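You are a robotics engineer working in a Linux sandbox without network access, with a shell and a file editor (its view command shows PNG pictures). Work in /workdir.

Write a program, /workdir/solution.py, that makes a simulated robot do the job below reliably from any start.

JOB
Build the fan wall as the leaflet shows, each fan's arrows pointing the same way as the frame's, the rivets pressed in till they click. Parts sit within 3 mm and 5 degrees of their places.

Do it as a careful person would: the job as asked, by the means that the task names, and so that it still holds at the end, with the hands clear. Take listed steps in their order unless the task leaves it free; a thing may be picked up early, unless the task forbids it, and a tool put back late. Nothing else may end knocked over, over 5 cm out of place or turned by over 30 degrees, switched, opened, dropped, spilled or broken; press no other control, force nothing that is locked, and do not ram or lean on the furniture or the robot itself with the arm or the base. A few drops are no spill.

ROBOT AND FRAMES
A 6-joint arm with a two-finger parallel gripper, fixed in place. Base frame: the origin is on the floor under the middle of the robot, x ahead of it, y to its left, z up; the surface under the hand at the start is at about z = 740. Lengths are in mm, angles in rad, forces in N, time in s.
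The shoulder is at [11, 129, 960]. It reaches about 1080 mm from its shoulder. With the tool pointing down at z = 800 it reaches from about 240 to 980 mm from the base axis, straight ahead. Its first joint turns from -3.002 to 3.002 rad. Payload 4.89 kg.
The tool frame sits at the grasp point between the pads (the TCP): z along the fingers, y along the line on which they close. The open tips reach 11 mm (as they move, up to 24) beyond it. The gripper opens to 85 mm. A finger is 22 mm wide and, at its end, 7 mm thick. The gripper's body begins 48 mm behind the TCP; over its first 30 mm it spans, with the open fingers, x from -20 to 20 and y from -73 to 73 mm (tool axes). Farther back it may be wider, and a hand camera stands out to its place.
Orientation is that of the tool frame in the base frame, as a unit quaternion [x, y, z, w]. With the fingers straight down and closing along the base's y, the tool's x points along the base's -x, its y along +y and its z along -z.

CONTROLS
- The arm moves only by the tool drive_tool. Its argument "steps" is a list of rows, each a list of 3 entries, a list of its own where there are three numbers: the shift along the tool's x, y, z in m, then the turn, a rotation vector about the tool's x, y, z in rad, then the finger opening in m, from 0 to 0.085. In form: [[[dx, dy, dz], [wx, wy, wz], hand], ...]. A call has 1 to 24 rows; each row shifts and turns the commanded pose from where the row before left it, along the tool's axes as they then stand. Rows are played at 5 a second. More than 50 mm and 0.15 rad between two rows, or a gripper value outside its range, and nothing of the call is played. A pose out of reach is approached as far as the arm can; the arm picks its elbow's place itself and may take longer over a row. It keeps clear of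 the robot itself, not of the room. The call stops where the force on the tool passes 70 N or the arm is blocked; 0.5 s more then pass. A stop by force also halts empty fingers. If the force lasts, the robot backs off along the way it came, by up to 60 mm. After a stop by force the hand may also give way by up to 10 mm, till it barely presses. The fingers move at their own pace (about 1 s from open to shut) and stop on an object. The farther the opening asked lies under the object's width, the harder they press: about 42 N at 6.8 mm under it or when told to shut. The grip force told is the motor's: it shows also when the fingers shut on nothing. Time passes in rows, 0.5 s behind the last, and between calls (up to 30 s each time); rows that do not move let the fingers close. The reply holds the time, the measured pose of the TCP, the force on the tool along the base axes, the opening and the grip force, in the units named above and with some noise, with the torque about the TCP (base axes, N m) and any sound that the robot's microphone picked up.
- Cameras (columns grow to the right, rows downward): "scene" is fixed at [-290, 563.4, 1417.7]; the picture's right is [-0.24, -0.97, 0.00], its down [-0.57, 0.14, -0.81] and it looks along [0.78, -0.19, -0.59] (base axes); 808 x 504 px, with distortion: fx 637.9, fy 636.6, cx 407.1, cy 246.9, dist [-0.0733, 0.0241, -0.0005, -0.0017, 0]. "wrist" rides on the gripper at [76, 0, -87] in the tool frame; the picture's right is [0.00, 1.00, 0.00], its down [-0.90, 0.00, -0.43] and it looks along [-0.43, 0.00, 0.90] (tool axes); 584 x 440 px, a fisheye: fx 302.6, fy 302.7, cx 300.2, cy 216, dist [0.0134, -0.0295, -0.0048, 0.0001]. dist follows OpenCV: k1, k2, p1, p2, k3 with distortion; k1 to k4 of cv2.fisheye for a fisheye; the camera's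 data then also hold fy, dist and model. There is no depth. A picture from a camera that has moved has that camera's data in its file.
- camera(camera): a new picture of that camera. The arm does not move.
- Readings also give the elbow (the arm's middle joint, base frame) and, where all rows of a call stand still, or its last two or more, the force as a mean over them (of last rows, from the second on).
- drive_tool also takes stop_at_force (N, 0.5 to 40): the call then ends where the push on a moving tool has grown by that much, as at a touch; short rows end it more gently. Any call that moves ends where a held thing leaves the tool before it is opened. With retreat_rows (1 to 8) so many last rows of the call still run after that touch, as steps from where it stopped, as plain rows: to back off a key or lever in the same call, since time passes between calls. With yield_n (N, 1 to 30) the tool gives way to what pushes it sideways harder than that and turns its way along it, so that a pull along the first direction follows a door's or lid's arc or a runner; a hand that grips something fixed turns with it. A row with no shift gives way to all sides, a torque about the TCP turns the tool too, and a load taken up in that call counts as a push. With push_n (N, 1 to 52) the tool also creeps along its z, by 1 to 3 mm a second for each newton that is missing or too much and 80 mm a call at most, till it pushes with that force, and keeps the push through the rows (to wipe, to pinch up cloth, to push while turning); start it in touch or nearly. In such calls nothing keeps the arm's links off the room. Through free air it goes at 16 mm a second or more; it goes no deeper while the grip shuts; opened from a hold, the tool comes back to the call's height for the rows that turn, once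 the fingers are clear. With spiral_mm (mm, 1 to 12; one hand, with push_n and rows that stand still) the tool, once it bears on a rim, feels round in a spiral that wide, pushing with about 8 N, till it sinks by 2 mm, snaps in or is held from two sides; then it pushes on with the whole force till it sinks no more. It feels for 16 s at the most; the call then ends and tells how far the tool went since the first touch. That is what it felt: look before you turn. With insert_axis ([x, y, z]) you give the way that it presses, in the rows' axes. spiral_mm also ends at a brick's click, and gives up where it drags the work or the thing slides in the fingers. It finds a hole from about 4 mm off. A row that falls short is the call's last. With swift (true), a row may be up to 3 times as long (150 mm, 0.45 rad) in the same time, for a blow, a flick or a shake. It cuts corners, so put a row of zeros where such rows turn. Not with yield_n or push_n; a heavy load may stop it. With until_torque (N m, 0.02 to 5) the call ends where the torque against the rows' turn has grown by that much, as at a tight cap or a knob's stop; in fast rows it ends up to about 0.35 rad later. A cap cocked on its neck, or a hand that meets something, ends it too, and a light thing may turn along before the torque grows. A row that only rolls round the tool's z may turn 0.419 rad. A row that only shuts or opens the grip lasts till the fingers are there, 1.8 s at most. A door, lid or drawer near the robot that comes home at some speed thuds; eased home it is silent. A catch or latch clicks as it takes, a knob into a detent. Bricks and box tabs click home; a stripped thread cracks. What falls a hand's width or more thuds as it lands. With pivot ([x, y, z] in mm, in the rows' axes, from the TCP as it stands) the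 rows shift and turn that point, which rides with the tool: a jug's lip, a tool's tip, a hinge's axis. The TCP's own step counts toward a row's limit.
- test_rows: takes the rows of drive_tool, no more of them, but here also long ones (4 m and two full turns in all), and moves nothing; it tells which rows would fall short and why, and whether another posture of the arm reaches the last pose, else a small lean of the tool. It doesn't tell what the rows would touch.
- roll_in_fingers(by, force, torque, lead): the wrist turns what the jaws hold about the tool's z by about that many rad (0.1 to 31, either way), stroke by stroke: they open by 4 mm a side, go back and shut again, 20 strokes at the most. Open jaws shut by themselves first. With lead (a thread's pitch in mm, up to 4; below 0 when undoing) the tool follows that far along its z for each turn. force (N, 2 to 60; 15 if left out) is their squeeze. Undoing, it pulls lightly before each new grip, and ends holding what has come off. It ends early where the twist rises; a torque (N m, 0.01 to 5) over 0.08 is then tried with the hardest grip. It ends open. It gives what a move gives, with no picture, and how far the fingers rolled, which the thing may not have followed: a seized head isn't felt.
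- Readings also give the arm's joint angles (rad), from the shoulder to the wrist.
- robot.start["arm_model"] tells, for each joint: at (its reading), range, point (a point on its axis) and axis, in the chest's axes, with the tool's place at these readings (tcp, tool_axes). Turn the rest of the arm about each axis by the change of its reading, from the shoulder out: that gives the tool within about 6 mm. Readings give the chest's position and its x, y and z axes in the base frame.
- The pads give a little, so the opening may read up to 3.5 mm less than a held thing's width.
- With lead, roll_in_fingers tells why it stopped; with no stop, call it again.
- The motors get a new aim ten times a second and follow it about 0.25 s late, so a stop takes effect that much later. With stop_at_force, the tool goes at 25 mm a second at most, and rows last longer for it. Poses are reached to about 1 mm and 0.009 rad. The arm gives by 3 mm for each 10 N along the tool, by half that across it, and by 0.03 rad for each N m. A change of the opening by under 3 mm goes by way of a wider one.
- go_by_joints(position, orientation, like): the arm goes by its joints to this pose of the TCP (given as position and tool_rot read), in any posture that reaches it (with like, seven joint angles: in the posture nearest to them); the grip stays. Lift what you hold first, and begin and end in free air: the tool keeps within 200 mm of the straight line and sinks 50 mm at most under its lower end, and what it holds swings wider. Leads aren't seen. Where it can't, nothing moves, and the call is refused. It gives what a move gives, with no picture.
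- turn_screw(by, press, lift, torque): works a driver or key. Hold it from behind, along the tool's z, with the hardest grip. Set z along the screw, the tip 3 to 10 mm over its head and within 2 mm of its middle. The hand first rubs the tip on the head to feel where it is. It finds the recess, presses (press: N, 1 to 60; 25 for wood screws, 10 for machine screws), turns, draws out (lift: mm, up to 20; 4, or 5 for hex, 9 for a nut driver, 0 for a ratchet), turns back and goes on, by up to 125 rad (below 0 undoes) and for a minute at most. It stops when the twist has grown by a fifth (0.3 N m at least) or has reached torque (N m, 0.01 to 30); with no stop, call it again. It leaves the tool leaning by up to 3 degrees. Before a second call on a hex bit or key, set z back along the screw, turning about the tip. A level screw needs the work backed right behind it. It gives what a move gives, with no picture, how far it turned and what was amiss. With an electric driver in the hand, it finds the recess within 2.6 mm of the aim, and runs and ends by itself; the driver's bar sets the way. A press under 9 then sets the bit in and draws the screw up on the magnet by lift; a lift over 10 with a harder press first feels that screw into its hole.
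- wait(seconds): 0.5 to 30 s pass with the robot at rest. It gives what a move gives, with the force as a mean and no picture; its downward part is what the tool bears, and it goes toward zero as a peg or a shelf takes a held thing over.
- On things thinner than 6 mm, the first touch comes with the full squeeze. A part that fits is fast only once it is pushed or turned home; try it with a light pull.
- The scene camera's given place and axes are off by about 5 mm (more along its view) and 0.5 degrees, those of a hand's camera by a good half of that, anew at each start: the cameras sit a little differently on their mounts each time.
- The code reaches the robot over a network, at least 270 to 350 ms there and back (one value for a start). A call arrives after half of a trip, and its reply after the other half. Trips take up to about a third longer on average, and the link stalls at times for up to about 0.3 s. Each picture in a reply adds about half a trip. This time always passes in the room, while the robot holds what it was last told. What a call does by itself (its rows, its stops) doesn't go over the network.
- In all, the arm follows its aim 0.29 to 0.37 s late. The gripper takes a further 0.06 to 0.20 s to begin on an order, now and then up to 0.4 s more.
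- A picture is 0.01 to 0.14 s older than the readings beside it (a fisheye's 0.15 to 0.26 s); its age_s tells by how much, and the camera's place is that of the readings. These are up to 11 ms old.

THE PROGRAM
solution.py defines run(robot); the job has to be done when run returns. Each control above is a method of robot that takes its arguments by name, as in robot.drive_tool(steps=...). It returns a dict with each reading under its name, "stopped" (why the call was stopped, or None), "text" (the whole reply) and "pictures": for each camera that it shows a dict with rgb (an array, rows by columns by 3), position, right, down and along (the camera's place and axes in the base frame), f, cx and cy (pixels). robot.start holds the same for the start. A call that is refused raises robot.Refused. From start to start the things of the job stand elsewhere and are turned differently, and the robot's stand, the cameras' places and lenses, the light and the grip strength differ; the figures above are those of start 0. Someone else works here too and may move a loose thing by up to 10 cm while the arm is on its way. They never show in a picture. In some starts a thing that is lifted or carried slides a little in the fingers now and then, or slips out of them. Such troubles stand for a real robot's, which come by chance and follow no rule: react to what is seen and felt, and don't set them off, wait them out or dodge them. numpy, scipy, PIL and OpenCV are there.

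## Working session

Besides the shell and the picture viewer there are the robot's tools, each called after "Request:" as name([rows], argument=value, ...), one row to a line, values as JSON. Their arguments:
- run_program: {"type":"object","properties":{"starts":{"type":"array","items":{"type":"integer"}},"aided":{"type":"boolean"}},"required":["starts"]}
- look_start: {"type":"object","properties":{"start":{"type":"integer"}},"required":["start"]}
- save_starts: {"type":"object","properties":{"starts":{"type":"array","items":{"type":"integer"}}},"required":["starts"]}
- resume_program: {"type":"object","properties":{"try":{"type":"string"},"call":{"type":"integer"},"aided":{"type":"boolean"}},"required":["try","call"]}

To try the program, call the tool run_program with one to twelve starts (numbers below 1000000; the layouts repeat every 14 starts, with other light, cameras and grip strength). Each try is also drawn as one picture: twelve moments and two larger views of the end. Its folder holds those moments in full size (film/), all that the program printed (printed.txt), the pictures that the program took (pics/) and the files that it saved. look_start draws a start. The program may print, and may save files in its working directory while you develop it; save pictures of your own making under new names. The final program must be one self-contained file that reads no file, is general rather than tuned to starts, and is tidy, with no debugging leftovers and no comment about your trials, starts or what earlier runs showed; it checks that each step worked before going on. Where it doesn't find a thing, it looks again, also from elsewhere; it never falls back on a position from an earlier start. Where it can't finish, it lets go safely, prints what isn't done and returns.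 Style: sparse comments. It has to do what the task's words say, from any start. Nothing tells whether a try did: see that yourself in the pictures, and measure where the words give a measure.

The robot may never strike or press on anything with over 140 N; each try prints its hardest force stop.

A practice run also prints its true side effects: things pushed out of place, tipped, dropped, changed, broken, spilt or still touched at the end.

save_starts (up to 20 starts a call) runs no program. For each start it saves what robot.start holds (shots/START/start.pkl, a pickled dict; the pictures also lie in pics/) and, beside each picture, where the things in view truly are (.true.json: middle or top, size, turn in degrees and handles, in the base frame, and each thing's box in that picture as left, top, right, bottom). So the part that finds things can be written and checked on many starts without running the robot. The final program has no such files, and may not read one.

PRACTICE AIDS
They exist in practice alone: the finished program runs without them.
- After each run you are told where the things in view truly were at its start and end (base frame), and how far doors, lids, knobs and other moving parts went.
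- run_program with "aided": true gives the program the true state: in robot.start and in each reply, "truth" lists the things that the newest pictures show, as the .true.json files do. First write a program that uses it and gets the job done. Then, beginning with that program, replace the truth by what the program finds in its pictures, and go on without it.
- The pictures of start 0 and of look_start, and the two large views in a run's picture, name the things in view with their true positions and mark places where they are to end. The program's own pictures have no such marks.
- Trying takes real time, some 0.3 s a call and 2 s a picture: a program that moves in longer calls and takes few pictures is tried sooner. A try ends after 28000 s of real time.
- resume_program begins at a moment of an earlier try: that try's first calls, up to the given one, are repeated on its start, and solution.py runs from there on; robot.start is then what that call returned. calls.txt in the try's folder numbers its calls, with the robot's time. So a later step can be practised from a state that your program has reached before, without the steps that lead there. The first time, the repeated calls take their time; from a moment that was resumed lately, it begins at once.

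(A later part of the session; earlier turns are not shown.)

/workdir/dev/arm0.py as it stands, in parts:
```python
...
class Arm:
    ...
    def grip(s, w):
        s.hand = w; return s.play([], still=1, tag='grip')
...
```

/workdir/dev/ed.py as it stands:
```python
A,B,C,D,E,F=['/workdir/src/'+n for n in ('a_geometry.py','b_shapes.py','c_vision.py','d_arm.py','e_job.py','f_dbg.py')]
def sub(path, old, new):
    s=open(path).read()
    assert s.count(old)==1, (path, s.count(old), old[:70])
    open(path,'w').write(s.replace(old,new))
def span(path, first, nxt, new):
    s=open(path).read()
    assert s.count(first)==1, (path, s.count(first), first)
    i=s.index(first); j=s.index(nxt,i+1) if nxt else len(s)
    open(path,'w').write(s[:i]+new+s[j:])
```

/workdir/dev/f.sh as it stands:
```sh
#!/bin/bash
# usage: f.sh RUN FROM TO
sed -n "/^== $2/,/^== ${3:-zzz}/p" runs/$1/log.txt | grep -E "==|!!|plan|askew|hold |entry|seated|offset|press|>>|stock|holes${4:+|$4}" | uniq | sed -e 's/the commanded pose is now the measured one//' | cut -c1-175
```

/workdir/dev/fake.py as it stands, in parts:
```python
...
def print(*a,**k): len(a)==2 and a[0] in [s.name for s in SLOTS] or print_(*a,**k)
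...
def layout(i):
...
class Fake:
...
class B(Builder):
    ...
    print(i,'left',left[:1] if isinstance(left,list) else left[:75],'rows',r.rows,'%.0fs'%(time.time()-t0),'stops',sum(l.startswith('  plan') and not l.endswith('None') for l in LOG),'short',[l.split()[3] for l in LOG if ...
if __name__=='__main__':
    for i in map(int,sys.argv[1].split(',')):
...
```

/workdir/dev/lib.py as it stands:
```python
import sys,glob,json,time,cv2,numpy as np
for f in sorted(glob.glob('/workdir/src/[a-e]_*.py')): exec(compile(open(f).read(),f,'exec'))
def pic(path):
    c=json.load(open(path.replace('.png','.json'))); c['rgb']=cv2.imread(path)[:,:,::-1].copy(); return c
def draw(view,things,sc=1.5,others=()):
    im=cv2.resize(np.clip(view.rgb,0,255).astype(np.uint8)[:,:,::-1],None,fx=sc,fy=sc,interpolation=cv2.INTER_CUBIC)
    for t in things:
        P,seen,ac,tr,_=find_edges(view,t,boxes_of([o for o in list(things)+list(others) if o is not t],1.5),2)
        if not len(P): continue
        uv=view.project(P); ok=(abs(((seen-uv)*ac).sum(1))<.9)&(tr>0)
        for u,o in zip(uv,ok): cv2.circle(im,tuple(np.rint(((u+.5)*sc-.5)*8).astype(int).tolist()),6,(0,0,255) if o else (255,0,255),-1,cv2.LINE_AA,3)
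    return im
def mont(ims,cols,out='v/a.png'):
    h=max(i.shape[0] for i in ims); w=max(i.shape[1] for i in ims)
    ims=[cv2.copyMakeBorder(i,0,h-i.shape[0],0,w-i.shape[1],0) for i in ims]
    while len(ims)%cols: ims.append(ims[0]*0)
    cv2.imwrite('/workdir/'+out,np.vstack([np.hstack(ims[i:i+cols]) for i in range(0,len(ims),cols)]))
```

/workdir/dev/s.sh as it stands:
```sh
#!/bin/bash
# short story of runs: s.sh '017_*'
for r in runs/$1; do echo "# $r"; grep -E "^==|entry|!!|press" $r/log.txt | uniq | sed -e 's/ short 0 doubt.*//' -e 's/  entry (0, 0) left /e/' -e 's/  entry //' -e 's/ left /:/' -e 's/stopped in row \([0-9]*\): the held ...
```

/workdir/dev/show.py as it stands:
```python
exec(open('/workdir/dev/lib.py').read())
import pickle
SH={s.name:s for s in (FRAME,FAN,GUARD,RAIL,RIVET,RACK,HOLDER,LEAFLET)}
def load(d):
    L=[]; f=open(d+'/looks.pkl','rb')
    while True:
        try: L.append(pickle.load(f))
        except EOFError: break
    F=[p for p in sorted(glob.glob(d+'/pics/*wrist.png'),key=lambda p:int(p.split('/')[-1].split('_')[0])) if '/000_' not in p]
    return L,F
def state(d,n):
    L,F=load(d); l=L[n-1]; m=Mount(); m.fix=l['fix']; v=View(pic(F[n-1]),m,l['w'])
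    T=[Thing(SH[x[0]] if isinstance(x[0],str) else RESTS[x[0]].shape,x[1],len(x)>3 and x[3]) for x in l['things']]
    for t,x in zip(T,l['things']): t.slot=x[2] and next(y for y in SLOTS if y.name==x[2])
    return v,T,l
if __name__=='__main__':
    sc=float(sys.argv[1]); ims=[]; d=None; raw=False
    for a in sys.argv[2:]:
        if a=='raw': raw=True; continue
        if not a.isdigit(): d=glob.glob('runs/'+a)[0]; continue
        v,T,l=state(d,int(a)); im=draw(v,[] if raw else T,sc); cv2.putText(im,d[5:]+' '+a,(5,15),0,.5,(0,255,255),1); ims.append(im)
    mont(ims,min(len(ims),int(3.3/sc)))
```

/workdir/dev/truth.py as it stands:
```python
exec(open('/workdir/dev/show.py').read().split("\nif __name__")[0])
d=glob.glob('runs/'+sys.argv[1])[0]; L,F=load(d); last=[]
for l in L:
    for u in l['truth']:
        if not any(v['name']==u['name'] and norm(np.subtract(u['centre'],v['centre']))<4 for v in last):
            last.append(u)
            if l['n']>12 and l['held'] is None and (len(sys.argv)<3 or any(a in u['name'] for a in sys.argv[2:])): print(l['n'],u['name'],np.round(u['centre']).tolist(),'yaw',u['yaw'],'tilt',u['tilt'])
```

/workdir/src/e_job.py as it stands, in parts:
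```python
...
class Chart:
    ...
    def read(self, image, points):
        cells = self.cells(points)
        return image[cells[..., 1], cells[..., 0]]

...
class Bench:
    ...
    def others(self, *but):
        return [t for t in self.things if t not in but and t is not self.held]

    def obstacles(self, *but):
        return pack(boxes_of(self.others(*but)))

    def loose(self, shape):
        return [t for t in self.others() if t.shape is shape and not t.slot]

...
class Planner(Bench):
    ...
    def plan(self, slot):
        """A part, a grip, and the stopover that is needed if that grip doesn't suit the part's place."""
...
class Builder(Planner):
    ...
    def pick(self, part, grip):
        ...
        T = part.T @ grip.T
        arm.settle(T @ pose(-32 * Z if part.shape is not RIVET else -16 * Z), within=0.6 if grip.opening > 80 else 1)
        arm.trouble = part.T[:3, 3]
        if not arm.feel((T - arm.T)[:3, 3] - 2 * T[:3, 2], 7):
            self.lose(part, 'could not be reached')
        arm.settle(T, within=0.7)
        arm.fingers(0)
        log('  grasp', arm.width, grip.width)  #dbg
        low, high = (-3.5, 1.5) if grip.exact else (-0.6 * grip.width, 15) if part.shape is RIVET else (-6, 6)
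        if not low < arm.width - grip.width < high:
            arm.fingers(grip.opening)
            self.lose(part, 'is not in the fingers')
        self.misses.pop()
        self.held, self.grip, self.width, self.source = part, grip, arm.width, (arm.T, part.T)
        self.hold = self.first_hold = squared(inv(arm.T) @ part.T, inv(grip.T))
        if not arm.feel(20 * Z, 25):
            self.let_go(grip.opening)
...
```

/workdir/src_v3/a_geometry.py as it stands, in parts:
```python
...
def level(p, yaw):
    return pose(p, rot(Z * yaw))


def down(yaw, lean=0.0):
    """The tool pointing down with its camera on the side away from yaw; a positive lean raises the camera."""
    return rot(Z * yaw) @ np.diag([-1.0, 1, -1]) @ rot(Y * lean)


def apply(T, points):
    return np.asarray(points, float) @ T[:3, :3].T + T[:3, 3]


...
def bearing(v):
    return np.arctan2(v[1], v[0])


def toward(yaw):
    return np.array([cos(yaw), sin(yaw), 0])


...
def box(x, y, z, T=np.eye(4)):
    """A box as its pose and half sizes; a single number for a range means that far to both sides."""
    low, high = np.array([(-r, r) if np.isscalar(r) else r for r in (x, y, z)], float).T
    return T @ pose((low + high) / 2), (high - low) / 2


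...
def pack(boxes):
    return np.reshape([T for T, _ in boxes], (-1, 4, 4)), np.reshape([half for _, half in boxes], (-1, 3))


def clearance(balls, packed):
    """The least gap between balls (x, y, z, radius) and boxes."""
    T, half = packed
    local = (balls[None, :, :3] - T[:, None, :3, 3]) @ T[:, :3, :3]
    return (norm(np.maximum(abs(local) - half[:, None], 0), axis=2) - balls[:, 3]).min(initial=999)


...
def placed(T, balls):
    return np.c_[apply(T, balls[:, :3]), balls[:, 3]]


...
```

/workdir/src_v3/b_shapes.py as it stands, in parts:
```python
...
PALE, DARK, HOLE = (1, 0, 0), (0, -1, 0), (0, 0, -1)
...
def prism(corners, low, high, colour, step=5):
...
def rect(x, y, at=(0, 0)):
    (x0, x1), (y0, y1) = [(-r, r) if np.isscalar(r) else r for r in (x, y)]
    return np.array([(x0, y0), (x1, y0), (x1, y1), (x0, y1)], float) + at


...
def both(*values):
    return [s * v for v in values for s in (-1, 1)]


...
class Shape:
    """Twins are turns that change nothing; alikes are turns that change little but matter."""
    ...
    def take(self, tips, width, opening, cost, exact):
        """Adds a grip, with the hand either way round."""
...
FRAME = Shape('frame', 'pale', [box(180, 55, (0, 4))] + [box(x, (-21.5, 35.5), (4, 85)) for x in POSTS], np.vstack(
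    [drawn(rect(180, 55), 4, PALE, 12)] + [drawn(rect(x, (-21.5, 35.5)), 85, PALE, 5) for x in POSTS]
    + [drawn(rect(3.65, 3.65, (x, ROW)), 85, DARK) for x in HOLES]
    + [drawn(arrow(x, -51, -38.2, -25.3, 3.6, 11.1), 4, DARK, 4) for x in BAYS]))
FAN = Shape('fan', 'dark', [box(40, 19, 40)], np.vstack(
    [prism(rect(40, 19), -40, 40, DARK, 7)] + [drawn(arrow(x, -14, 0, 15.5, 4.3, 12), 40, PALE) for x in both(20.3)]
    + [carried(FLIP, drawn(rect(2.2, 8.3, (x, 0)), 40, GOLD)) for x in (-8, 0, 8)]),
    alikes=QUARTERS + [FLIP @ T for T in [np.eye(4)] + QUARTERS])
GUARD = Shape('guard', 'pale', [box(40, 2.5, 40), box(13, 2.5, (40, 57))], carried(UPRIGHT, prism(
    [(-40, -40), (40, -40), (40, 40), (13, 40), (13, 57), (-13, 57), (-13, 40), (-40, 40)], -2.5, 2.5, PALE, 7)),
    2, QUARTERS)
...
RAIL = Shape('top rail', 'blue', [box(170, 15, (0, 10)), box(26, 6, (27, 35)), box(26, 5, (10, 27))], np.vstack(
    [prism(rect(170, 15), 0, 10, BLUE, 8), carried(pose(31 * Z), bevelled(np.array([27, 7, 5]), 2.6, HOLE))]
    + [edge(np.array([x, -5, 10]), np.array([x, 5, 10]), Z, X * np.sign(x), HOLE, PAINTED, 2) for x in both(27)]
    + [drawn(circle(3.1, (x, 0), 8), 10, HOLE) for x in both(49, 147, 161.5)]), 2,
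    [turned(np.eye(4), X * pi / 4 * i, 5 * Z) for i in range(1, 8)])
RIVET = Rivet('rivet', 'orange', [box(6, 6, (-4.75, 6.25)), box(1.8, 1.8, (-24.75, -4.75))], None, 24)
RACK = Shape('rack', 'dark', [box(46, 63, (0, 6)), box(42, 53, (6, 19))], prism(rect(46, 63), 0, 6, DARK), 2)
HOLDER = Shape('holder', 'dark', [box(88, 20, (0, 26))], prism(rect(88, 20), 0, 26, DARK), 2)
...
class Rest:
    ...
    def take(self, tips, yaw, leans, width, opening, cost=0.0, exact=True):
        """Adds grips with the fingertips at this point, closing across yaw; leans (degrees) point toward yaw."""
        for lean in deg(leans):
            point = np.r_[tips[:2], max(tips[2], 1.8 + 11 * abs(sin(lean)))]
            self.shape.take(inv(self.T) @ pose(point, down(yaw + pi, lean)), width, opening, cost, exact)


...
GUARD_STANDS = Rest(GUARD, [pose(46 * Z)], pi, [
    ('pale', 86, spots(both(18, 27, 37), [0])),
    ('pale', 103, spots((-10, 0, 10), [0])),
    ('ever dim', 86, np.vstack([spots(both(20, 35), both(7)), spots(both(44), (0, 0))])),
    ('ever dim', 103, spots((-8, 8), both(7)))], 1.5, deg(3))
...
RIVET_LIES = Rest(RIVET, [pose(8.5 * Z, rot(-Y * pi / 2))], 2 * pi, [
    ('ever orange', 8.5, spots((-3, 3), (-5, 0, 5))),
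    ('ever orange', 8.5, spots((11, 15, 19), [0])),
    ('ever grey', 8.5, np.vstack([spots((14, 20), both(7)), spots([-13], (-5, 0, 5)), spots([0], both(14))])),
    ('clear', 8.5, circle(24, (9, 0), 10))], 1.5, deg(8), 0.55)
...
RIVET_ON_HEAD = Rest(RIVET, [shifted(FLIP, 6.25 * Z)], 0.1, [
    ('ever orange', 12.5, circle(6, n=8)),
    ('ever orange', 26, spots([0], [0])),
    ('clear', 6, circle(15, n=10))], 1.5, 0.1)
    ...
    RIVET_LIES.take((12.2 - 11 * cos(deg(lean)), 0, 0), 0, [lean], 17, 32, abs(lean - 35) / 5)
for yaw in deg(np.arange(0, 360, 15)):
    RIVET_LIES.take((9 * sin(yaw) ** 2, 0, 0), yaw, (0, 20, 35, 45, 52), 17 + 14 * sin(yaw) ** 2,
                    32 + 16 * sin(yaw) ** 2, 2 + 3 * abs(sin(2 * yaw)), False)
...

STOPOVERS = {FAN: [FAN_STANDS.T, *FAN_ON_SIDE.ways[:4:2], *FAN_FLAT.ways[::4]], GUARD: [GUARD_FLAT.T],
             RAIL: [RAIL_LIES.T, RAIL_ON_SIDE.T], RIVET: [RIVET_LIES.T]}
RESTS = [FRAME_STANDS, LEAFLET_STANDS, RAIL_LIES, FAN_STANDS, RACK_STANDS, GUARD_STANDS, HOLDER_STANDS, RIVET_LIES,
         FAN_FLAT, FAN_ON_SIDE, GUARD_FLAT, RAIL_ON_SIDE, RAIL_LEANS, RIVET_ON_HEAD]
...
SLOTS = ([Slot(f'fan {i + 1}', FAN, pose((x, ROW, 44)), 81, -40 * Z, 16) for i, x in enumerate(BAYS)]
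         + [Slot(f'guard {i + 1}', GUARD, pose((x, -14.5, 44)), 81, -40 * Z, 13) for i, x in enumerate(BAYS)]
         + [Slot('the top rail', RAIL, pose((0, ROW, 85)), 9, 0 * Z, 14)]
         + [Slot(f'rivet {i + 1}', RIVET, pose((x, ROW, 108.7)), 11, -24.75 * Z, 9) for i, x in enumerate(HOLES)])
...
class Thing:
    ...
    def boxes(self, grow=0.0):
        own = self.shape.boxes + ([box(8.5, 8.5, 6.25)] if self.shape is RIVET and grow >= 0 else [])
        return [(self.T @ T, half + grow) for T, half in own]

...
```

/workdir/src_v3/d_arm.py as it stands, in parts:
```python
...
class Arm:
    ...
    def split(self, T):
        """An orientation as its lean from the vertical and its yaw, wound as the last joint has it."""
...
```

Request:
run_program(starts=[7,8,9,10,11,12,13], aided=true)

```text
start 7: the program ran to its end; ended at 1029 s after 589 calls; force stops 0; side effects: none; picture: runs/017_start7/film.png
truly, at the start (base frame, mm): fan frame middle [452.0, 577.0, 787.0], turned -45.0 degrees; bay fan middle [178.0, 735.0, 780.0], turned 149.0 degrees; finger guard middle [674.0, 352.0, 794.0], turned -42.0 degrees; bay fan middle [283.0, 759.0, 780.0], turned -153.0 degrees; finger guard middle [705.0, 385.0, 794.0], turned -42.0 degrees; bay fan middle [301.0, 864.0, 780.0], turned 131.0 degrees; finger guard middle [735.0, 418.0, 794.0], turned -42.0 degrees; top rail middle [266.0, 499.0, 758.0], turned -43.0 degrees; push rivet middle [506.0, 228.0, 748.0], turned 73.0 degrees; push rivet middle [559.0, 356.0, 748.0], turned 136.0 degrees; push rivet middle [782.0, 261.0, 748.0], turned 128.0 degrees; push rivet middle [618.0, 420.0, 748.0], turned 150.0 degrees; rivet holder middle [590.0, 237.0, 753.0], turned -45.0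 degrees
truly, at the end (base frame, mm): fan frame middle [452.0, 577.0, 787.0], turned -45.0 degrees; bay fan middle [460.0, 586.0, 784.0], turned -45.0 degrees; finger guard middle [373.0, 635.0, 792.0], turned -45.0 degrees; bay fan middle [391.0, 655.0, 784.0], turned -45.0 degrees; finger guard middle [511.0, 497.0, 792.0], turned -45.0 degrees; bay fan middle [529.0, 516.0, 784.0], turned -45.0 degrees; finger guard middle [442.0, 567.0, 792.0], turned -45.0 degrees; top rail middle [460.0, 585.0, 843.0], turned -45.0 degrees; push rivet middle [356.0, 689.0, 831.0], turned 133.0 degrees; push rivet middle [495.0, 551.0, 831.0], turned 74.0 degrees; push rivet middle [426.0, 620.0, 831.0], turned 76.0 degrees; push rivet middle [564.0, 481.0, 831.0], turned 120.0 degrees; guard rack middle [704.0, 385.0, 749.0], turned -42.0 degrees; leaflet middle [685.0, 720.0, 873.0], turned -32.0 degrees; rivet holder middle [590.0, 237.0, 753.0], turned -45.0 degrees
rivet 3 the rivet is not where it was

start 8: the program ran to its end; ended at 854 s after 484 calls; force stops 0; side effects: none; picture: runs/017_start8/film.png
truly, at the start (base frame, mm): fan frame middle [419.0, 498.0, 787.0], turned -49.0 degrees; bay fan middle [212.0, 682.0, 780.0], turned -29.0 degrees; finger guard middle [683.0, 214.0, 794.0], turned -9.0 degrees; bay fan middle [276.0, 741.0, 780.0], turned -33.0 degrees; finger guard middle [691.0, 258.0, 794.0], turned -9.0 degrees; bay fan middle [333.0, 830.0, 780.0], turned -108.0 degrees; finger guard middle [698.0, 302.0, 794.0], turned -9.0 degrees; top rail middle [325.0, 405.0, 758.0], turned 143.0 degrees; push rivet middle [552.0, 306.0, 748.0], turned -19.0 degrees; push rivet middle [634.0, 373.0, 748.0], turned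 -64.0 degrees; push rivet middle [466.0, 197.0, 748.0], turned 41.0 degrees; push rivet middle [502.0, 152.0, 748.0], turned 31.0 degrees; rivet holder middle [590.0, 166.0, 753.0], turned -45.0 degrees; guard rack middle [691.0, 258.0, 749.0], turned -9.0 degrees
truly, at the end (base frame, mm): fan frame middle [419.0, 498.0, 787.0], turned -49.0 degrees; bay fan middle [427.0, 506.0, 784.0], turned -49.0 degrees; finger guard middle [473.0, 414.0, 792.0], turned -49.0 degrees; bay fan middle [493.0, 432.0, 784.0], turned -49.0 degrees; finger guard middle [344.0, 562.0, 792.0], turned -49.0 degrees; bay fan middle [364.0, 580.0, 784.0], turned -49.0 degrees; finger guard middle [408.0, 489.0, 792.0], turned -49.0 degrees; top rail middle [428.0, 506.0, 843.0], turned 131.0 degrees; push rivet middle [396.0, 543.0, 831.0], turned 118.0 degrees; push rivet middle [524.0, 395.0, 831.0], turned 116.0 degrees; push rivet middle [460.0, 469.0, 831.0], turned 172.0 degrees; push rivet middle [331.0, 617.0, 831.0], turned 146.0 degrees; leaflet middle [648.0, 609.0, 873.0], turned -48.0 degrees; guard rack middle [691.0, 258.0, 749.0], turned -9.0 degrees; rivet holder middle [590.0, 166.0, 753.0], turned -45.0 degrees

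start 9: the program ran to its end; ended at 1087 s after 611 calls; force stops 0; side effects: none; picture: runs/017_start9/film.png
truly, at the start (base frame, mm): fan frame middle [522.0, 479.0, 787.0], turned -45.0 degrees; bay fan middle [393.0, 677.0, 780.0], turned 25.0 degrees; finger guard middle [728.0, 264.0, 794.0], turned -47.0 degrees; bay fan middle [249.0, 675.0, 780.0], turned 168.0 degrees; finger guard middle [760.0, 295.0, 794.0], turned -47.0 degrees; bay fan middle [395.0, 841.0, 780.0], turned 160.0 degrees; finger guard middle [793.0, 325.0, 794.0], turned -47.0 degrees; top rail middle [412.0, 394.0, 758.0], turned 124.0 degrees; push rivet middle [690.0, 444.0, 748.0], turned 27.0 degrees; push rivet middle [665.0, 85.0, 748.0], turned -82.0 degrees; push rivet middle [889.0, 484.0, 748.0], turned 21.0 degrees; push rivet middle [639.0, 284.0, 748.0], turned 55.0 degrees; rivet holder middle [661.0, 166.0, 753.0], turned -45.0 degrees; guard rack middle [760.0, 295.0, 749.0], turned -47.0 degrees
truly, at the end (base frame, mm): fan frame middle [522.0, 479.0, 787.0], turned -45.0 degrees; bay fan middle [599.0, 419.0, 784.0], turned -45.0 degrees; finger guard middle [581.0, 399.0, 792.0], turned -45.0 degrees; bay fan middle [462.0, 557.0, 784.0], turned -45.0 degrees; finger guard middle [442.0, 539.0, 792.0], turned -45.0 degrees; bay fan middle [531.0, 488.0, 784.0], turned -45.0 degrees; finger guard middle [512.0, 469.0, 792.0], turned -45.0 degrees; top rail middle [530.0, 488.0, 843.0], turned 135.0 degrees; push rivet middle [496.0, 522.0, 831.0], turned 69.0 degrees; push rivet middle [426.0, 592.0, 831.0], turned 122.0 degrees; push rivet middle [565.0, 453.0, 831.0], turned 165.0 degrees; push rivet middle [694.0, 311.0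, 749.0], turned -60.0 degrees; guard rack middle [760.0, 295.0, 749.0], turned -47.0 degrees; rivet holder middle [661.0, 166.0, 753.0], turned -45.0 degrees; leaflet middle [685.0, 727.0, 873.0], turned -57.0 degrees
rivet 1 the rivet is not in the fingers
rivet 4 no rivet can be taken
rivet 4 no rivet can be taken
rivet 4 no rivet can be taken
rivet 4 no rivet can be taken
Not done: rivet 4

start 10: the program ran to its end; ended at 1166 s after 610 calls; force stops 0; side effects: none; picture: runs/017_start10/film.png
truly, at the start (base frame, mm): fan frame middle [545.0, 483.0, 787.0], turned 119.0 degrees; bay fan middle [276.0, 794.0, 780.0], turned 50.0 degrees; finger guard middle [714.0, 196.0, 794.0], turned -52.0 degrees; bay fan middle [292.0, 490.0, 780.0], turned 34.0 degrees; finger guard middle [750.0, 224.0, 794.0], turned -52.0 degrees; bay fan middle [243.0, 656.0, 780.0], turned -75.0 degrees; finger guard middle [786.0, 251.0, 794.0], turned -52.0 degrees; top rail middle [460.0, 344.0, 758.0], turned -37.0 degrees; push rivet middle [625.0, 149.0, 748.0], turned 49.0 degrees; push rivet middle [798.0, 419.0, 748.0], turned 49.0 degrees; push rivet middle [804.0, 148.0, 748.0], turned -66.0 degrees; push rivet middle [897.0, 64.0, 748.0], turned 89.0 degrees; rivet holder middle [697.0, 131.0, 753.0], turned -45.0 degrees; guard rack middle [750.0, 224.0, 749.0], turned -52.0 degrees
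truly, at the end (base frame, mm): fan frame middle [545.0, 482.0, 787.0], turned 119.0 degrees; bay fan middle [584.0, 391.0, 784.0], turned 119.0 degrees; finger guard middle [558.0, 490.0, 792.0], turned -60.0 degrees; bay fan middle [535.0, 476.0, 784.0], turned 119.0 degrees; finger guard middle [606.0, 404.0, 792.0], turned -60.0 degrees; bay fan middle [487.0, 562.0, 784.0], turned 120.0 degrees; finger guard middle [510.0, 575.0, 792.0], turned -60.0 degrees; top rail middle [535.0, 476.0, 843.0], turned -61.0 degrees; push rivet middle [463.0, 604.0, 831.0], turned 143.0 degrees; push rivet middle [559.0, 434.0, 831.0], turned 152.0 degrees; push rivet middle [607.0, 348.0, 831.0], turned 116.0 degrees; push rivet middle [511.0, 519.0, 831.0], turned 82.0 degrees; leaflet middle [839.0, 590.0, 873.0], turned -51.0 degrees
the top rail stopped in row 7: the held thing left th
rivet 4 the rivet is not in the fingers

start 11: the program ran to its end; ended at 1368 s after 748 calls; force stops 0; side effects: none; picture: runs/017_start11/film.png
truly, at the start (base frame, mm): fan frame middle [601.0, 695.0, 787.0], turned -38.0 degrees; bay fan middle [320.0, 859.0, 780.0], turned -63.0 degrees; finger guard middle [753.0, 422.0, 794.0], turned -52.0 degrees; bay fan middle [444.0, 887.0, 780.0], turned 170.0 degrees; finger guard middle [788.0, 450.0, 794.0], turned -52.0 degrees; bay fan middle [268.0, 746.0, 780.0], turned -154.0 degrees; finger guard middle [823.0, 478.0, 794.0], turned -52.0 degrees; top rail middle [496.0, 532.0, 758.0], turned -50.0 degrees; push rivet middle [930.0, 595.0, 748.0], turned -133.0 degrees; push rivet middle [760.0, 539.0, 748.0], turned -43.0 degrees; push rivet middle [673.0, 249.0, 748.0], turned -178.0 degrees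; push rivet middle [859.0, 356.0, 748.0], turned 44.0 degrees
truly, at the end (base frame, mm): fan frame middle [601.0, 695.0, 787.0], turned -38.0 degrees; bay fan middle [531.0, 765.0, 784.0], turned -38.0 degrees; finger guard middle [592.0, 684.0, 792.0], turned -38.0 degrees; bay fan middle [686.0, 644.0, 784.0], turned -38.0 degrees; finger guard middle [514.0, 744.0, 792.0], turned -38.0 degrees; bay fan middle [608.0, 705.0, 784.0], turned -38.0 degrees; finger guard middle [669.0, 624.0, 792.0], turned -38.0 degrees; top rail middle [608.0, 704.0, 843.0], turned -38.0 degrees; push rivet middle [724.0, 615.0, 831.0], turned 156.0 degrees; push rivet middle [569.0, 735.0, 831.0], turned 129.0 degrees; push rivet middle [492.0, 795.0, 831.0], turned 127.0 degrees; push rivet middle [647.0, 675.0, 831.0], turned -8.0 degrees; guard rack middle [788.0, 450.0, 749.0], turned -52.0 degrees; leaflet middle [734.0, 915.0, 873.0], turned -57.0 degrees; rivet holder middle [697.0, 343.0, 753.0], turned -45.0 degrees
rivet 3 the rivet is not where it was
rivet 4 the rivet is not in the fingers
rivet 4 the rivet is not where it was

start 12: the program ran to its end; ended at 1485 s after 766 calls; force stops 0; side effects: none; picture: runs/017_start12/film.png
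truly, at the start (base frame, mm): fan frame middle [508.0, 585.0, 787.0], turned -41.0 degrees; bay fan middle [272.0, 531.0, 780.0], turned 121.0 degrees; finger guard middle [782.0, 278.0, 794.0], turned -40.0 degrees; bay fan middle [403.0, 891.0, 780.0], turned 73.0 degrees; finger guard middle [811.0, 312.0, 794.0], turned -40.0 degrees; bay fan middle [175.0, 768.0, 780.0], turned -17.0 degrees; finger guard middle [840.0, 347.0, 794.0], turned -40.0 degrees; top rail middle [468.0, 362.0, 758.0], turned -50.0 degrees; push rivet middle [390.0, 547.0, 748.0], turned -107.0 degrees; push rivet middle [759.0, 222.0, 748.0], turned 161.0 degrees; push rivet middle [967.0, 397.0, 748.0], turned 171.0 degrees; push rivet middle [563.0, 390.0, 748.0], turned 50.0 degrees
truly, at the end (base frame, mm): fan frame middle [508.0, 585.0, 787.0], turned -41.0 degrees; bay fan middle [516.0, 595.0, 784.0], turned -41.0 degrees; finger guard middle [425.0, 639.0, 792.0], turned -41.0 degrees; bay fan middle [590.0, 530.0, 784.0], turned -41.0 degrees; finger guard middle [498.0, 574.0, 792.0], turned -41.0 degrees; bay fan middle [442.0, 658.0, 784.0], turned -41.0 degrees; finger guard middle [572.0, 510.0, 792.0], turned -41.0 degrees; top rail middle [516.0, 594.0, 843.0], turned -41.0 degrees; push rivet middle [553.0, 562.0, 831.0], turned -162.0 degrees; push rivet middle [405.0, 691.0, 831.0], turned 133.0 degrees; push rivet middle [627.0, 497.0, 831.0], turned -56.0 degrees; push rivet middle [479.0, 626.0, 831.0], turned -13.0 degrees; leaflet middle [737.0, 767.0, 873.0], turned -39.0 degrees; guard rack middle [811.0, 312.0, 749.0], turned -40.0 degrees; rivet holder middle [697.0, 202.0, 753.0], turned -45.0 degrees
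the top rail stopped in row 9: the held thing left th
rivet 1 the rivet is not in the fingers
rivet 3 stopped in row 1: the held thing left th
rivet 4 the rivet has slipped out
rivet 4 stopped in row 1: the held thing left th

start 13: the program ran to its end; ended at 900 s after 495 calls; force stops 0; side effects: none; picture: runs/017_start13/film.png
truly, at the start (base frame, mm): fan frame middle [499.0, 526.0, 787.0], turned 149.0 degrees; bay fan middle [208.0, 832.0, 780.0], turned 96.0 degrees; finger guard middle [719.0, 312.0, 794.0], turned -22.0 degrees; bay fan middle [129.0, 631.0, 780.0], turned 139.0 degrees; finger guard middle [737.0, 353.0, 794.0], turned -22.0 degrees; bay fan middle [229.0, 679.0, 780.0], turned -161.0 degrees; finger guard middle [754.0, 395.0, 794.0], turned -22.0 degrees; top rail middle [341.0, 462.0, 758.0], turned -38.0 degrees; push rivet middle [311.0, 388.0, 748.0], turned -131.0 degrees; push rivet middle [581.0, 166.0, 748.0], turned -76.0 degrees; push rivet middle [517.0, 324.0, 748.0], turned 81.0 degrees; push rivet middle [475.0, 272.0, 748.0], turned 156.0 degrees
truly, at the end (base frame, mm): fan frame middle [499.0, 526.0, 787.0], turned 149.0 degrees; bay fan middle [409.0, 566.0, 784.0], turned 149.0 degrees; finger guard middle [423.0, 589.0, 792.0], turned -31.0 degrees; bay fan middle [577.0, 465.0, 784.0], turned 149.0 degrees; finger guard middle [590.0, 487.0, 792.0], turned -31.0 degrees; bay fan middle [493.0, 516.0, 784.0], turned 149.0 degrees; finger guard middle [506.0, 539.0, 792.0], turned -31.0 degrees; top rail middle [493.0, 515.0, 843.0], turned -31.0 degrees; push rivet middle [534.0, 490.0, 831.0], turned 162.0 degrees; push rivet middle [367.0, 592.0, 831.0], turned 173.0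 degrees; push rivet middle [451.0, 541.0, 831.0], turned 130.0 degrees; push rivet middle [618.0, 439.0, 831.0], turned 143.0 degrees; leaflet middle [732.0, 690.0, 873.0], turned -50.0 degrees
```

```bash
cd /workdir; dev/s.sh '017_*'; for r in runs/017_*; do grep -B12 "is not in the fingers" $r/log.txt | grep -E "grasp|confirm|plan" | tail -2 | cut -c1-140; done; dev/f.sh 017_start9 "rivet 1" "rivet 2" "grasp|look" | head -30;  dev/f.sh 017_start9 "rivet 4" "zzz" "confirm rivet|look" | head -24
```

```text
# runs/017_start10
|f1 e-0.7 |f1 |f2 e-0.2 |f2 |f3 e-0.2 |f3 |g1 e-0.4 |g1 |g2 e-0.6 |g2 |g3 e-0.3 |g3 |ttop rail !! stopped in row 7: the held thing:the tool; the commanded  |ttop rail e-0.3 |ttop rail |r1 e-0.5 |r1 p:-0.8 |r2 e-0.2 |r2 p:-0.6 |r3 e0.0 |r3 p:-0.5 |r4 !! the rivet is not in the fingers |r4 e-0.5 |r4 p:-0.7 
# runs/017_start11
|f1 e0.2 |f1 |f2 e-0.3 |f2 |f3 e-0.1 |f3 |g1 e-1.0 |g1 |g2 e-0.3 |g2 |g3 e2.9 |g3 |ttop rail e-0.1 |ttop rail |r1 e-0.4 |r1 p:-0.1 |r2 e-0.2 |r2 p:-0.5 |r3 !! the rivet is not where it was |r3 e-0.6 |r3 p:-0.6 |r4 !! the rivet is not in the fingers |r4 !! the rivet is not where it was |r4 e11.0 (-1.4, 0):10.8 (1.4, 0):10.7 e10.7 (-1.4, 0):11.0 (1.4, 0):10.6 (-2.8, 0):10.9 (2.8, 0):-0.2 |r4 p:0.1 
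# runs/017_start12
|f1 e-0.2 |f1 |f2 e0.1 |f2 |f3 e-0.2 |f3 |g1 e-0.3 |g1 |g2 e-0.3 |g2 |g3 e-0.4 |g3 |ttop rail !! stopped in row 9: the held thing:the tool; the commanded  |ttop rail e0.1 |ttop rail |r1 !! the rivet is not in the fingers |r1 e-0.0 |r1 p:-0.8 |r2 e-0.1 |r2 p:-0.6 |r3 !! stopped in row 1: the held thing:the tool; the commanded  |r3 e0.0 |r3 p:-0.9 |r4 !! the rivet has slipped out !! stopped in row 1: the held thing:the tool; the commanded  |r4 e0.1 |r4 p:-0.9 
# runs/017_start13
|f1 e-0.6 |f1 |f2 e-0.6 |f2 |f3 e-0.7 |f3 |g1 e-0.8 |g1 |g2 e-0.9 |g2 |g3 e-0.4 |g3 |ttop rail e0.0 |ttop rail |r1 e-0.8 |r1 p:-0.7 |r2 e-0.1 |r2 p:-0.5 |r3 e-0.1 |r3 p:-0.6 |r4 e-0.1 |r4 p:-0.7 
# runs/017_start7
|f1 e0.2 |f1 |f2 e0.2 |f2 |f3 e0.3 |f3 |g1 e-0.6 |g1 |g2 e-0.8 |g2 |g3 e76.2 (-1.4, 0):76.2 (1.4, 0):-4.7 |g3 |ttop rail e0.4 |ttop rail |r1 e-0.5 |r1 p:-0.7 |r2 e0.8 |r2 p:-0.7 |r3 !! the rivet is not where it was |r3 e-0.2 |r3 p:-1.0 |r4 e-0.1 |r4 p:-0.7 
# runs/017_start8
|f1 e-0.0 |f1 |f2 e-0.3 |f2 |f3 e-0.7 |f3 |g1 e-0.7 |g1 |g2 e-0.9 |g2 |g3 e-0.5 |g3 |ttop rail e-0.1 |ttop rail |r1 e0.2 |r1 p:-0.7 |r2 e0.5 |r2 p:-0.7 |r3 e-0.3 |r3 p:-0.6 |r4 e-0.0 |r4 p:-0.7 
# runs/017_start9
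|f1 e-0.5 |f1 |f2 e-0.5 |f2 |f3 e-0.9 |f3 |g1 e-0.5 |g1 |g2 e-0.7 |g2 |g3 e-0.6 |g3 |ttop rail e-0.3 |ttop rail |r1 !! the rivet is not in the fingers |r1 e1.2 |r1 p:-0.7 |r2 e0.6 |r2 p:-0.7 |r3 e0.4 |r3 p:-0.7 |r4 !! no rivet can be taken |r4 !! no rivet can be taken |r4 !! no rivet can be taken |r4 !! no rivet can be taken 
  confirm rivet(90) q0.84 [624.5, 149.5, 748.5] truth[-0.2, -0.2, -0.4] tilt 90 moved 0.1 
  grasp 11.4 31.0
  confirm rivet(90) q0.85 [930.5, 596.0, 748.5] truth[0.2, -0.3, -0.4] tilt 90 moved 0.1 
  grasp 11.3 31.0
  confirm rivet(askew 89) q0.92 [433.2, 595.6, 752.7] truth[0.6, 0.2, 0.3] tilt 90 moved 0.1 
  grasp 12.1 31.0
  confirm rivet(90) q0.94 [638.0, 284.3, 748.5] truth[0.2, 0.2, -0.4] tilt 90 moved 0.0 
  grasp 0.0 17
== rivet 1
  look 41 t 554.8 w 27.8
  holes top rail(0) q0.90 [530.1, 488.6, 843.5] truth[0.1, -0.1, -0.5] tilt 0 off [-0.4, -0.5, 0.0]
  plan rivet(90) q0.70 [637.9, 284.7, 748.5] truth[0.3, -0.3, -0.5] tilt 90 w 17 cost 0.0 z [-0.5, 0.4, -0.8] None
  look 42 t 566.3 w 31.8
  look 43 t 569.6 w 31.8
  grasp 0.0 17
!! the rivet is not in the fingers
  look 44 t 591.0 w 85.3
  look 45 t 596.8 w 85.3
  look 46 t 602.5 w 85.3
  look 47 t 610.4 w 85.3
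  stock rivet(90) q0.76 [693.5, 311.0, 748.5] truth[-0.3, 0.4, 0.5] tilt 90
== rivet 1
  look 48 t 623.0 w 85.3
  holes top rail(0) q0.91 [529.7, 488.3, 843.5] truth[0.5, 0.1, -0.5] tilt 0 off [0.1, 0.2, 0.0]
  plan rivet(90) q0.90 [664.2, 85.2, 748.5] truth[-0.0, 0.2, -0.5] tilt 90 w 17 cost 0.0 z [0.6, 0.1, -0.8] None
  look 49 t 636.3 w 31.6
  look 50 t 639.6 w 31.6
  grasp 16.9 17
== rivet 1
  look 51 t 662.6 w 16.9
  hold rivet(0) q0.85 [424.4, 593.3, 873.6] truth[0.8, 0.1, -0.6] tilt 1 shift [0.4, 0.1, -1.0] 0
  offset 0.0 top rail(0) q0.67 [530.0, 487.9, 843.3] truth[0.3, 0.5, -0.3] tilt 0 35.663313945800944 off [0.3, -0.5, -0.2]
  entry (0, 0) left 1.2 short 0 doubt 0.0
== rivet 1
   >> ['heard: snap']
  press 8 left -0.7 True
== rivet 2
== rivet 4
  look 66 t 974.4 w 0.0
  holes top rail(0) q0.88 [529.7, 488.9, 843.5] truth[-0.4, -0.4, -0.5] tilt 0 off [0.8, 0.2, -0.0]
!! no rivet can be taken
  look 67 t 985.1 w 85.4
  look 68 t 990.8 w 85.4
  look 69 t 996.6 w 85.4
  look 70 t 1004.5 w 85.4
  confirm rivet(90) q0.80 [693.4, 311.3, 748.5] truth[-0.2, 0.2, 0.6] tilt 90 moved 0.4 
== rivet 4
  look 71 t 1011.8 w 85.4
  holes top rail(0) q0.92 [529.7, 488.9, 843.5] truth[-0.5, -0.5, -0.4] tilt 0 off [0.2, 0.0, -0.0]
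!! no rivet can be taken
  look 72 t 1021.4 w 85.4
  look 73 t 1027.1 w 85.4
  look 74 t 1032.8 w 85.4
  look 75 t 1040.7 w 85.4
  confirm rivet(90) q0.77 [693.4, 311.1, 748.5] truth[-0.2, 0.3, 0.5] tilt 90 moved 0.1 
== rivet 4
  look 76 t 1047.7 w 85.4
  holes top rail(0) q0.92 [529.6, 488.9, 843.4] truth[-0.4, -0.5, -0.4] tilt 0 off [0.0, 0.0, 0.0]
!! no rivet can be taken
  look 77 t 1057.5 w 85.4
  look 78 t 1063.2 w 85.4
```

```bash
cd /workdir; sed -n '/look 43 t/,/look 44/p' runs/017_start9/log.txt | cut -c1-190 | head -20; python dev/show.py 1.0 017_start9 43 44 45 67 68 70 raw; python dev/truth.py 017_start9 2>&1 | tail -20
```

```text
  look 43 t 569.6 w 31.8
  confirm rivet(90) q0.98 [637.9, 284.3, 748.5] truth[0.3, 0.2, -0.4] tilt 90 moved 0.1 
  confirm rivet(90) q0.94 [638.0, 284.3, 748.5] truth[0.2, 0.2, -0.4] tilt 90 moved 0.0 
    2  at [661.2, 267.8, 781.2] err [-1.6, 1.1, 0.1] [-3.7, -0.1, 3.1] F [1.0, -0.4, 0.0] M [2.0, 0.0, 1.0] w 31.8
    4 {'stop_at_force': 7} at [656.7, 272.7, 768.9] err [0.0, 1.7, -0.3] [-3.7, -0.1, 3.1] F [-0.3, 0.7, 0.2] M [3.0, 3.0, -1.0] w 31.8
    2  at [654.5, 272.6, 768.2] err [0.4, 1.5, 0.2] [-1.9, -0.6, 2.5] F [0.1, -0.2, -0.6] M [1.0, 1.0, 2.0] w 31.8
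  grasp 0.0 17
!! the rivet is not in the fingers
    2  at [671.6, 260.5, 795.7] err [1.1, 1.0, -1.0] [-1.9, -0.6, 2.5] F [-0.2, 0.2, -0.2] M [-1.0, 3.0, -4.0] w 32.0
  travel 0 short 0.0 to [661.7, 245.0, 975.3]
    12  at [661.2, 245.5, 977.0] err [-0.4, 0.5, 1.7] [0.7, -2.3, 3.1] F [0.2, -0.4, 0.0] M [-1.0, -1.0, 1.0] w 85.3
    2  at [661.2, 245.4, 975.8] err [-0.5, 0.4, 0.5] [0.1, 0.5, 3.5] F [0.4, 0.4, 1.0] M [-2.0, 0.0, -4.0] w 85.3
  look 44 t 591.0 w 85.3
16 bay fan [462.0, 557.0, 784.0] yaw -45.0 tilt 0
20 bay fan [530.0, 488.0, 784.0] yaw -45.0 tilt 0
24 bay fan [599.0, 419.0, 784.0] yaw -45.0 tilt 0
28 finger guard [442.0, 539.0, 792.0] yaw -45.0 tilt 0
32 finger guard [512.0, 469.0, 792.0] yaw -45.0 tilt 0
36 finger guard [581.0, 399.0, 792.0] yaw -45.0 tilt 0
40 top rail [531.0, 488.0, 843.0] yaw 135.0 tilt 0
44 push rivet [694.0, 311.0, 749.0] yaw -60.0 tilt 90
52 push rivet [426.0, 592.0, 831.0] yaw 122.0 tilt 0
55 push rivet [724.0, 447.0, 749.0] yaw 33.0 tilt 90
59 push rivet [496.0, 522.0, 831.0] yaw 69.0 tilt 0
62 push rivet [890.0, 213.0, 748.0] yaw 17.0 tilt 90
66 push rivet [565.0, 453.0, 831.0] yaw 165.0 tilt 0
```

View /workdir/v/a.png

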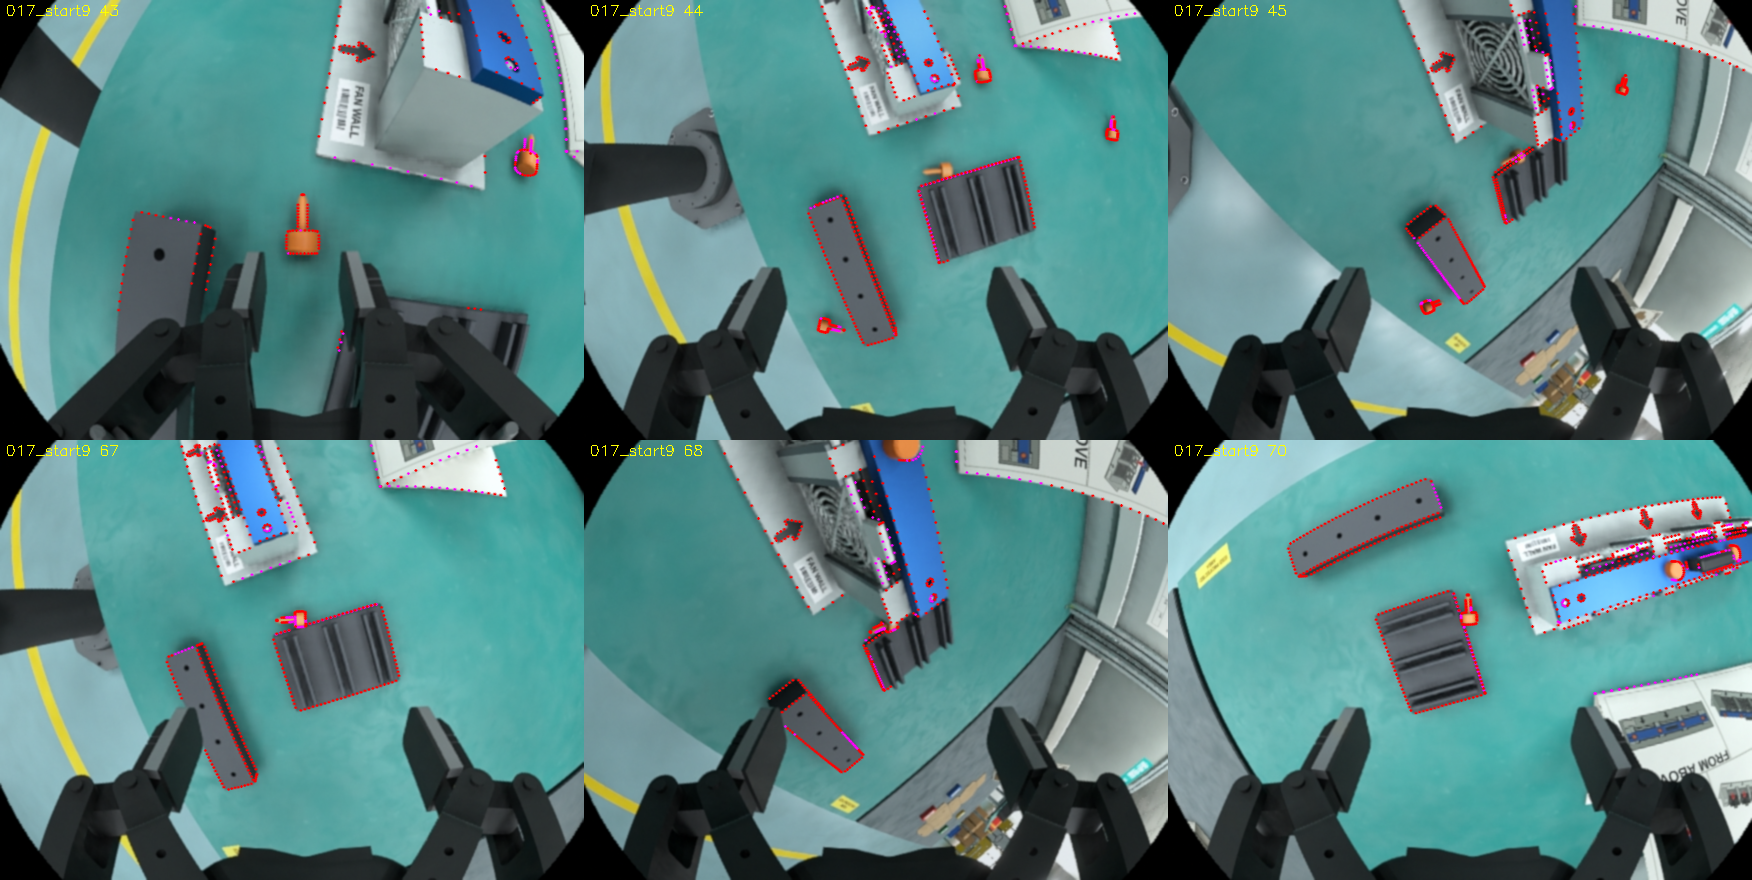

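```bash
cd /workdir; cat > dev/cover.py <<'EOF'
# how often a part that touches something has no plan: cover.py shape layouts n
import sys
args=sys.argv[1:]; sys.argv=['x']
exec(open('/workdir/dev/fake.py').read().split("if __name__")[0])
import pickle
shape={'fan':FAN,'guard':GUARD,'rail':RAIL,'rivet':RIVET}[args[0]]; bad=[]; n=0
for i in map(int,args[1].split(',')):
    rng=np.random.default_rng(i)
    for k in range(int(args[2])):
        T=layout(i); r=Fake(i); b=r.b=B(r); b.things=T; b.frame=next(t for t in T if t.shape is FRAME); b.rail0=next(t for t in T if t.shape is RAIL).T[:3,3].copy()
        S=[s for s in SLOTS if s.shape is shape]; slot=S[rng.integers(len(S))]
        for s in SLOTS[:SLOTS.index(slot)]:
            t=b.loose(s.shape)[0]; t.slot=s; t.T=b.frame.T@s.T
        L=b.loose(shape); part=L[rng.integers(len(L))]; T[:]=[t for t in T if t not in L or t is part]
        R=[r_ for r_ in RESTS if r_.shape is shape and r_ is not GUARD_STANDS and (r_ is not RIVET_ON_HEAD or k%8==0)]; r_=R[rng.integers(len(R))]; w=r_.ways[rng.integers(len(r_.ways))]
        a=part.T[:3,3]; c=(b.frame.T@slot.T)[:3,3]; O=b.obstacles(part)
        for _ in range(20000):
            p=(a+rng.uniform(0,1)*(c-a)+np.r_[rng.normal(0,45,2),0])*(1,1,0)+740*Z
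            q=apply(inv(b.frame.T),p); p[2]+=4*(shape is RIVET and abs(q[0])<175 and abs(q[1])<50)
            U=level(p,rng.uniform(0,7))@w
            O2=pack([x for t in b.others(part) for x in (t.boxes()[1:] if t is b.frame and p[2]>741 else t.boxes())])
            balls=placed(U,np.vstack([shape.balls,[[0,0,.75,8.4]]]) if shape is RIVET else shape.balls)
            if 0<clearance(balls,O2)<2: break
        else: continue
        part.T=U; n+=1
        if b.plan(slot) is None:
            near=min(b.others(part),key=lambda t:clearance(balls,pack(t.boxes()[1:] if t is b.frame and p[2]>741 else t.boxes())))
            print(i,k,'rest',RESTS.index(r_),'near',near.shape.name,apply(inv(near.T),U[:3,3]).round(),'yaw',round(np.degrees(bearing((inv(near.T)@U)[:3,2 if shape is RIVET else 0]))),'r',round(norm((p-b.arm.base)[:2])),flush=True); bad.append(1)
print(args[0],len(bad),'of',n)
EOF
(time python dev/cover.py rivet 0,1,2,3,9,10 12 > /tmp/c1.txt & python dev/cover.py guard 0,1,2,3,9,10 8 > /tmp/c2.txt; wait; tail -n 30 /tmp/c1.txt /tmp/c2.txt)
```

```text
==> /tmp/c1.txt <==
0 0 rest 13 near fan [ -6.  28. -34.] yaw 56 r 698
0 5 rest 7 near fan [ 15.  30. -32.] yaw 155 r 693
1 0 rest 13 near fan [-15.  29. -34.] yaw -51 r 679
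2 0 rest 7 near rack [-55.  48.   8.] yaw -8 r 761
3 5 rest 7 near rack [-55.   2.   8.] yaw 10 r 769
9 0 rest 13 near guard [ 11. -12. -34.] yaw -25 r 646
9 4 rest 7 near holder [-40.  29.   8.] yaw 168 r 630
9 8 rest 13 near guard [  2. -11. -34.] yaw 112 r 646
10 0 rest 13 near frame [-46.  44.  10.] yaw -151 r 630
10 8 rest 13 near rack [-56.  45.   6.] yaw -20 r 752
rivet 10 of 72

==> /tmp/c2.txt <==
guard 0 of 48
real	1m6.911s
user	1m3.833s
sys	0m0.128s
```

```bash
cd /workdir; cat > /tmp/e7.py <<'EOF'
exec(open('/workdir/dev/ed.py').read())
span(B,"for yaw in deg(np.arange(0, 360, 15)):\n    RIVET_LIES","STOPOVERS =",'''for end, skew, back in product((0, pi), deg([0, *both(15, 30)]), (0, 6)):
    RIVET_LIES.take(6 * Z - back * toward(end + skew), end + skew, (0, 20, 35, 45, 52), 17 + 7 * abs(skew), 30,
                    2 + 5 * abs(skew) + back / 6, False)
for yaw, lean in product(both(pi / 2), (0, 15, 30, 45, 55)):
    RIVET_LIES.take((-0.75, 0, 8.5) - 3.6 * down(yaw + pi, deg(lean))[:, 2], yaw, [lean], 11, 24, 2.5, False)
for yaw, ahead in product(deg(np.arange(0, 360, 30)), (4, -2)):
    RIVET_ON_HEAD.take(ahead * toward(yaw), yaw, (35, 45), 17, 30, 6, False)

''')
sub(B,"RACK = Shape('rack', 'dark', [box(46, 63, (0, 6)), box(42, 53, (6, 19))], prism(rect(46, 63), 0, 6, DARK), 2)",
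"RACK = Shape('rack', 'dark', [box(46, 63, (0, 6))] + [box(42, (y - 8, y + 8), (6, 19)) for y in (-45, 0, 45)],\n             prism(rect(46, 63), 0, 6, DARK), 2)")
sub(E,"low, high = (-3.5, 1.5) if grip.exact else (-0.6 * grip.width, 15) if part.shape is RIVET else (-6, 6)","low, high = (-3.5, 1.5) if grip.exact else (-6, 6)")
EOF
python /tmp/e7.py; (time python dev/cover.py rivet 0,1,2,3,9,10 24 > /tmp/c1.txt & (python dev/cover.py fan 0,1,2,3,9,10 6; python dev/cover.py rail 0,1,2,3,9,10 6) > /tmp/c2.txt; wait; tail -n 30 /tmp/c1.txt /tmp/c2.txt); python dev/show.py 3 017_start9 70; python - <<'EOF'
import cv2
im=cv2.imread('/workdir/v/a.png'); cv2.imwrite('/workdir/v/a.png',cv2.resize(im[380:880,520:1020],None,fx=1.6,fy=1.6))
EOF
```

```text
==> /tmp/c1.txt <==
0 5 rest 7 near fan [ 15.  30. -32.] yaw 155 r 693
0 21 rest 7 near fan [-17.  29. -32.] yaw -155 r 697
1 23 rest 7 near frame [-147.  -30.   12.] yaw 13 r 749
2 12 rest 7 near guard [ 14. -12. -32.] yaw 159 r 683
3 10 rest 7 near frame [132.  43.  12.] yaw -170 r 764
3 12 rest 7 near holder [-80.  29.   8.] yaw 34 r 663
3 22 rest 7 near fan [-11.  28. -32.] yaw 161 r 755
3 23 rest 7 near fan [ -9.  30. -32.] yaw 156 r 754
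9 2 rest 7 near frame [-55.  46.  12.] yaw -19 r 714
10 22 rest 7 near holder [-63.  30.   8.] yaw -124 r 644
rivet 10 of 144

==> /tmp/c2.txt <==
1 0 rest 9 near frame [195. -89.  40.] yaw 142 r 885
2 2 rest 9 near frame [-179.   93.   40.] yaw 117 r 810
fan 2 of 36
1 2 rest 11 near frame [-73.  71.  15.] yaw 0 r 659
9 5 rest 12 near frame [32. 96. 17.] yaw -13 r 762
rail 2 of 36
real	2m20.083s
user	2m15.443s
sys	0m0.152s
```

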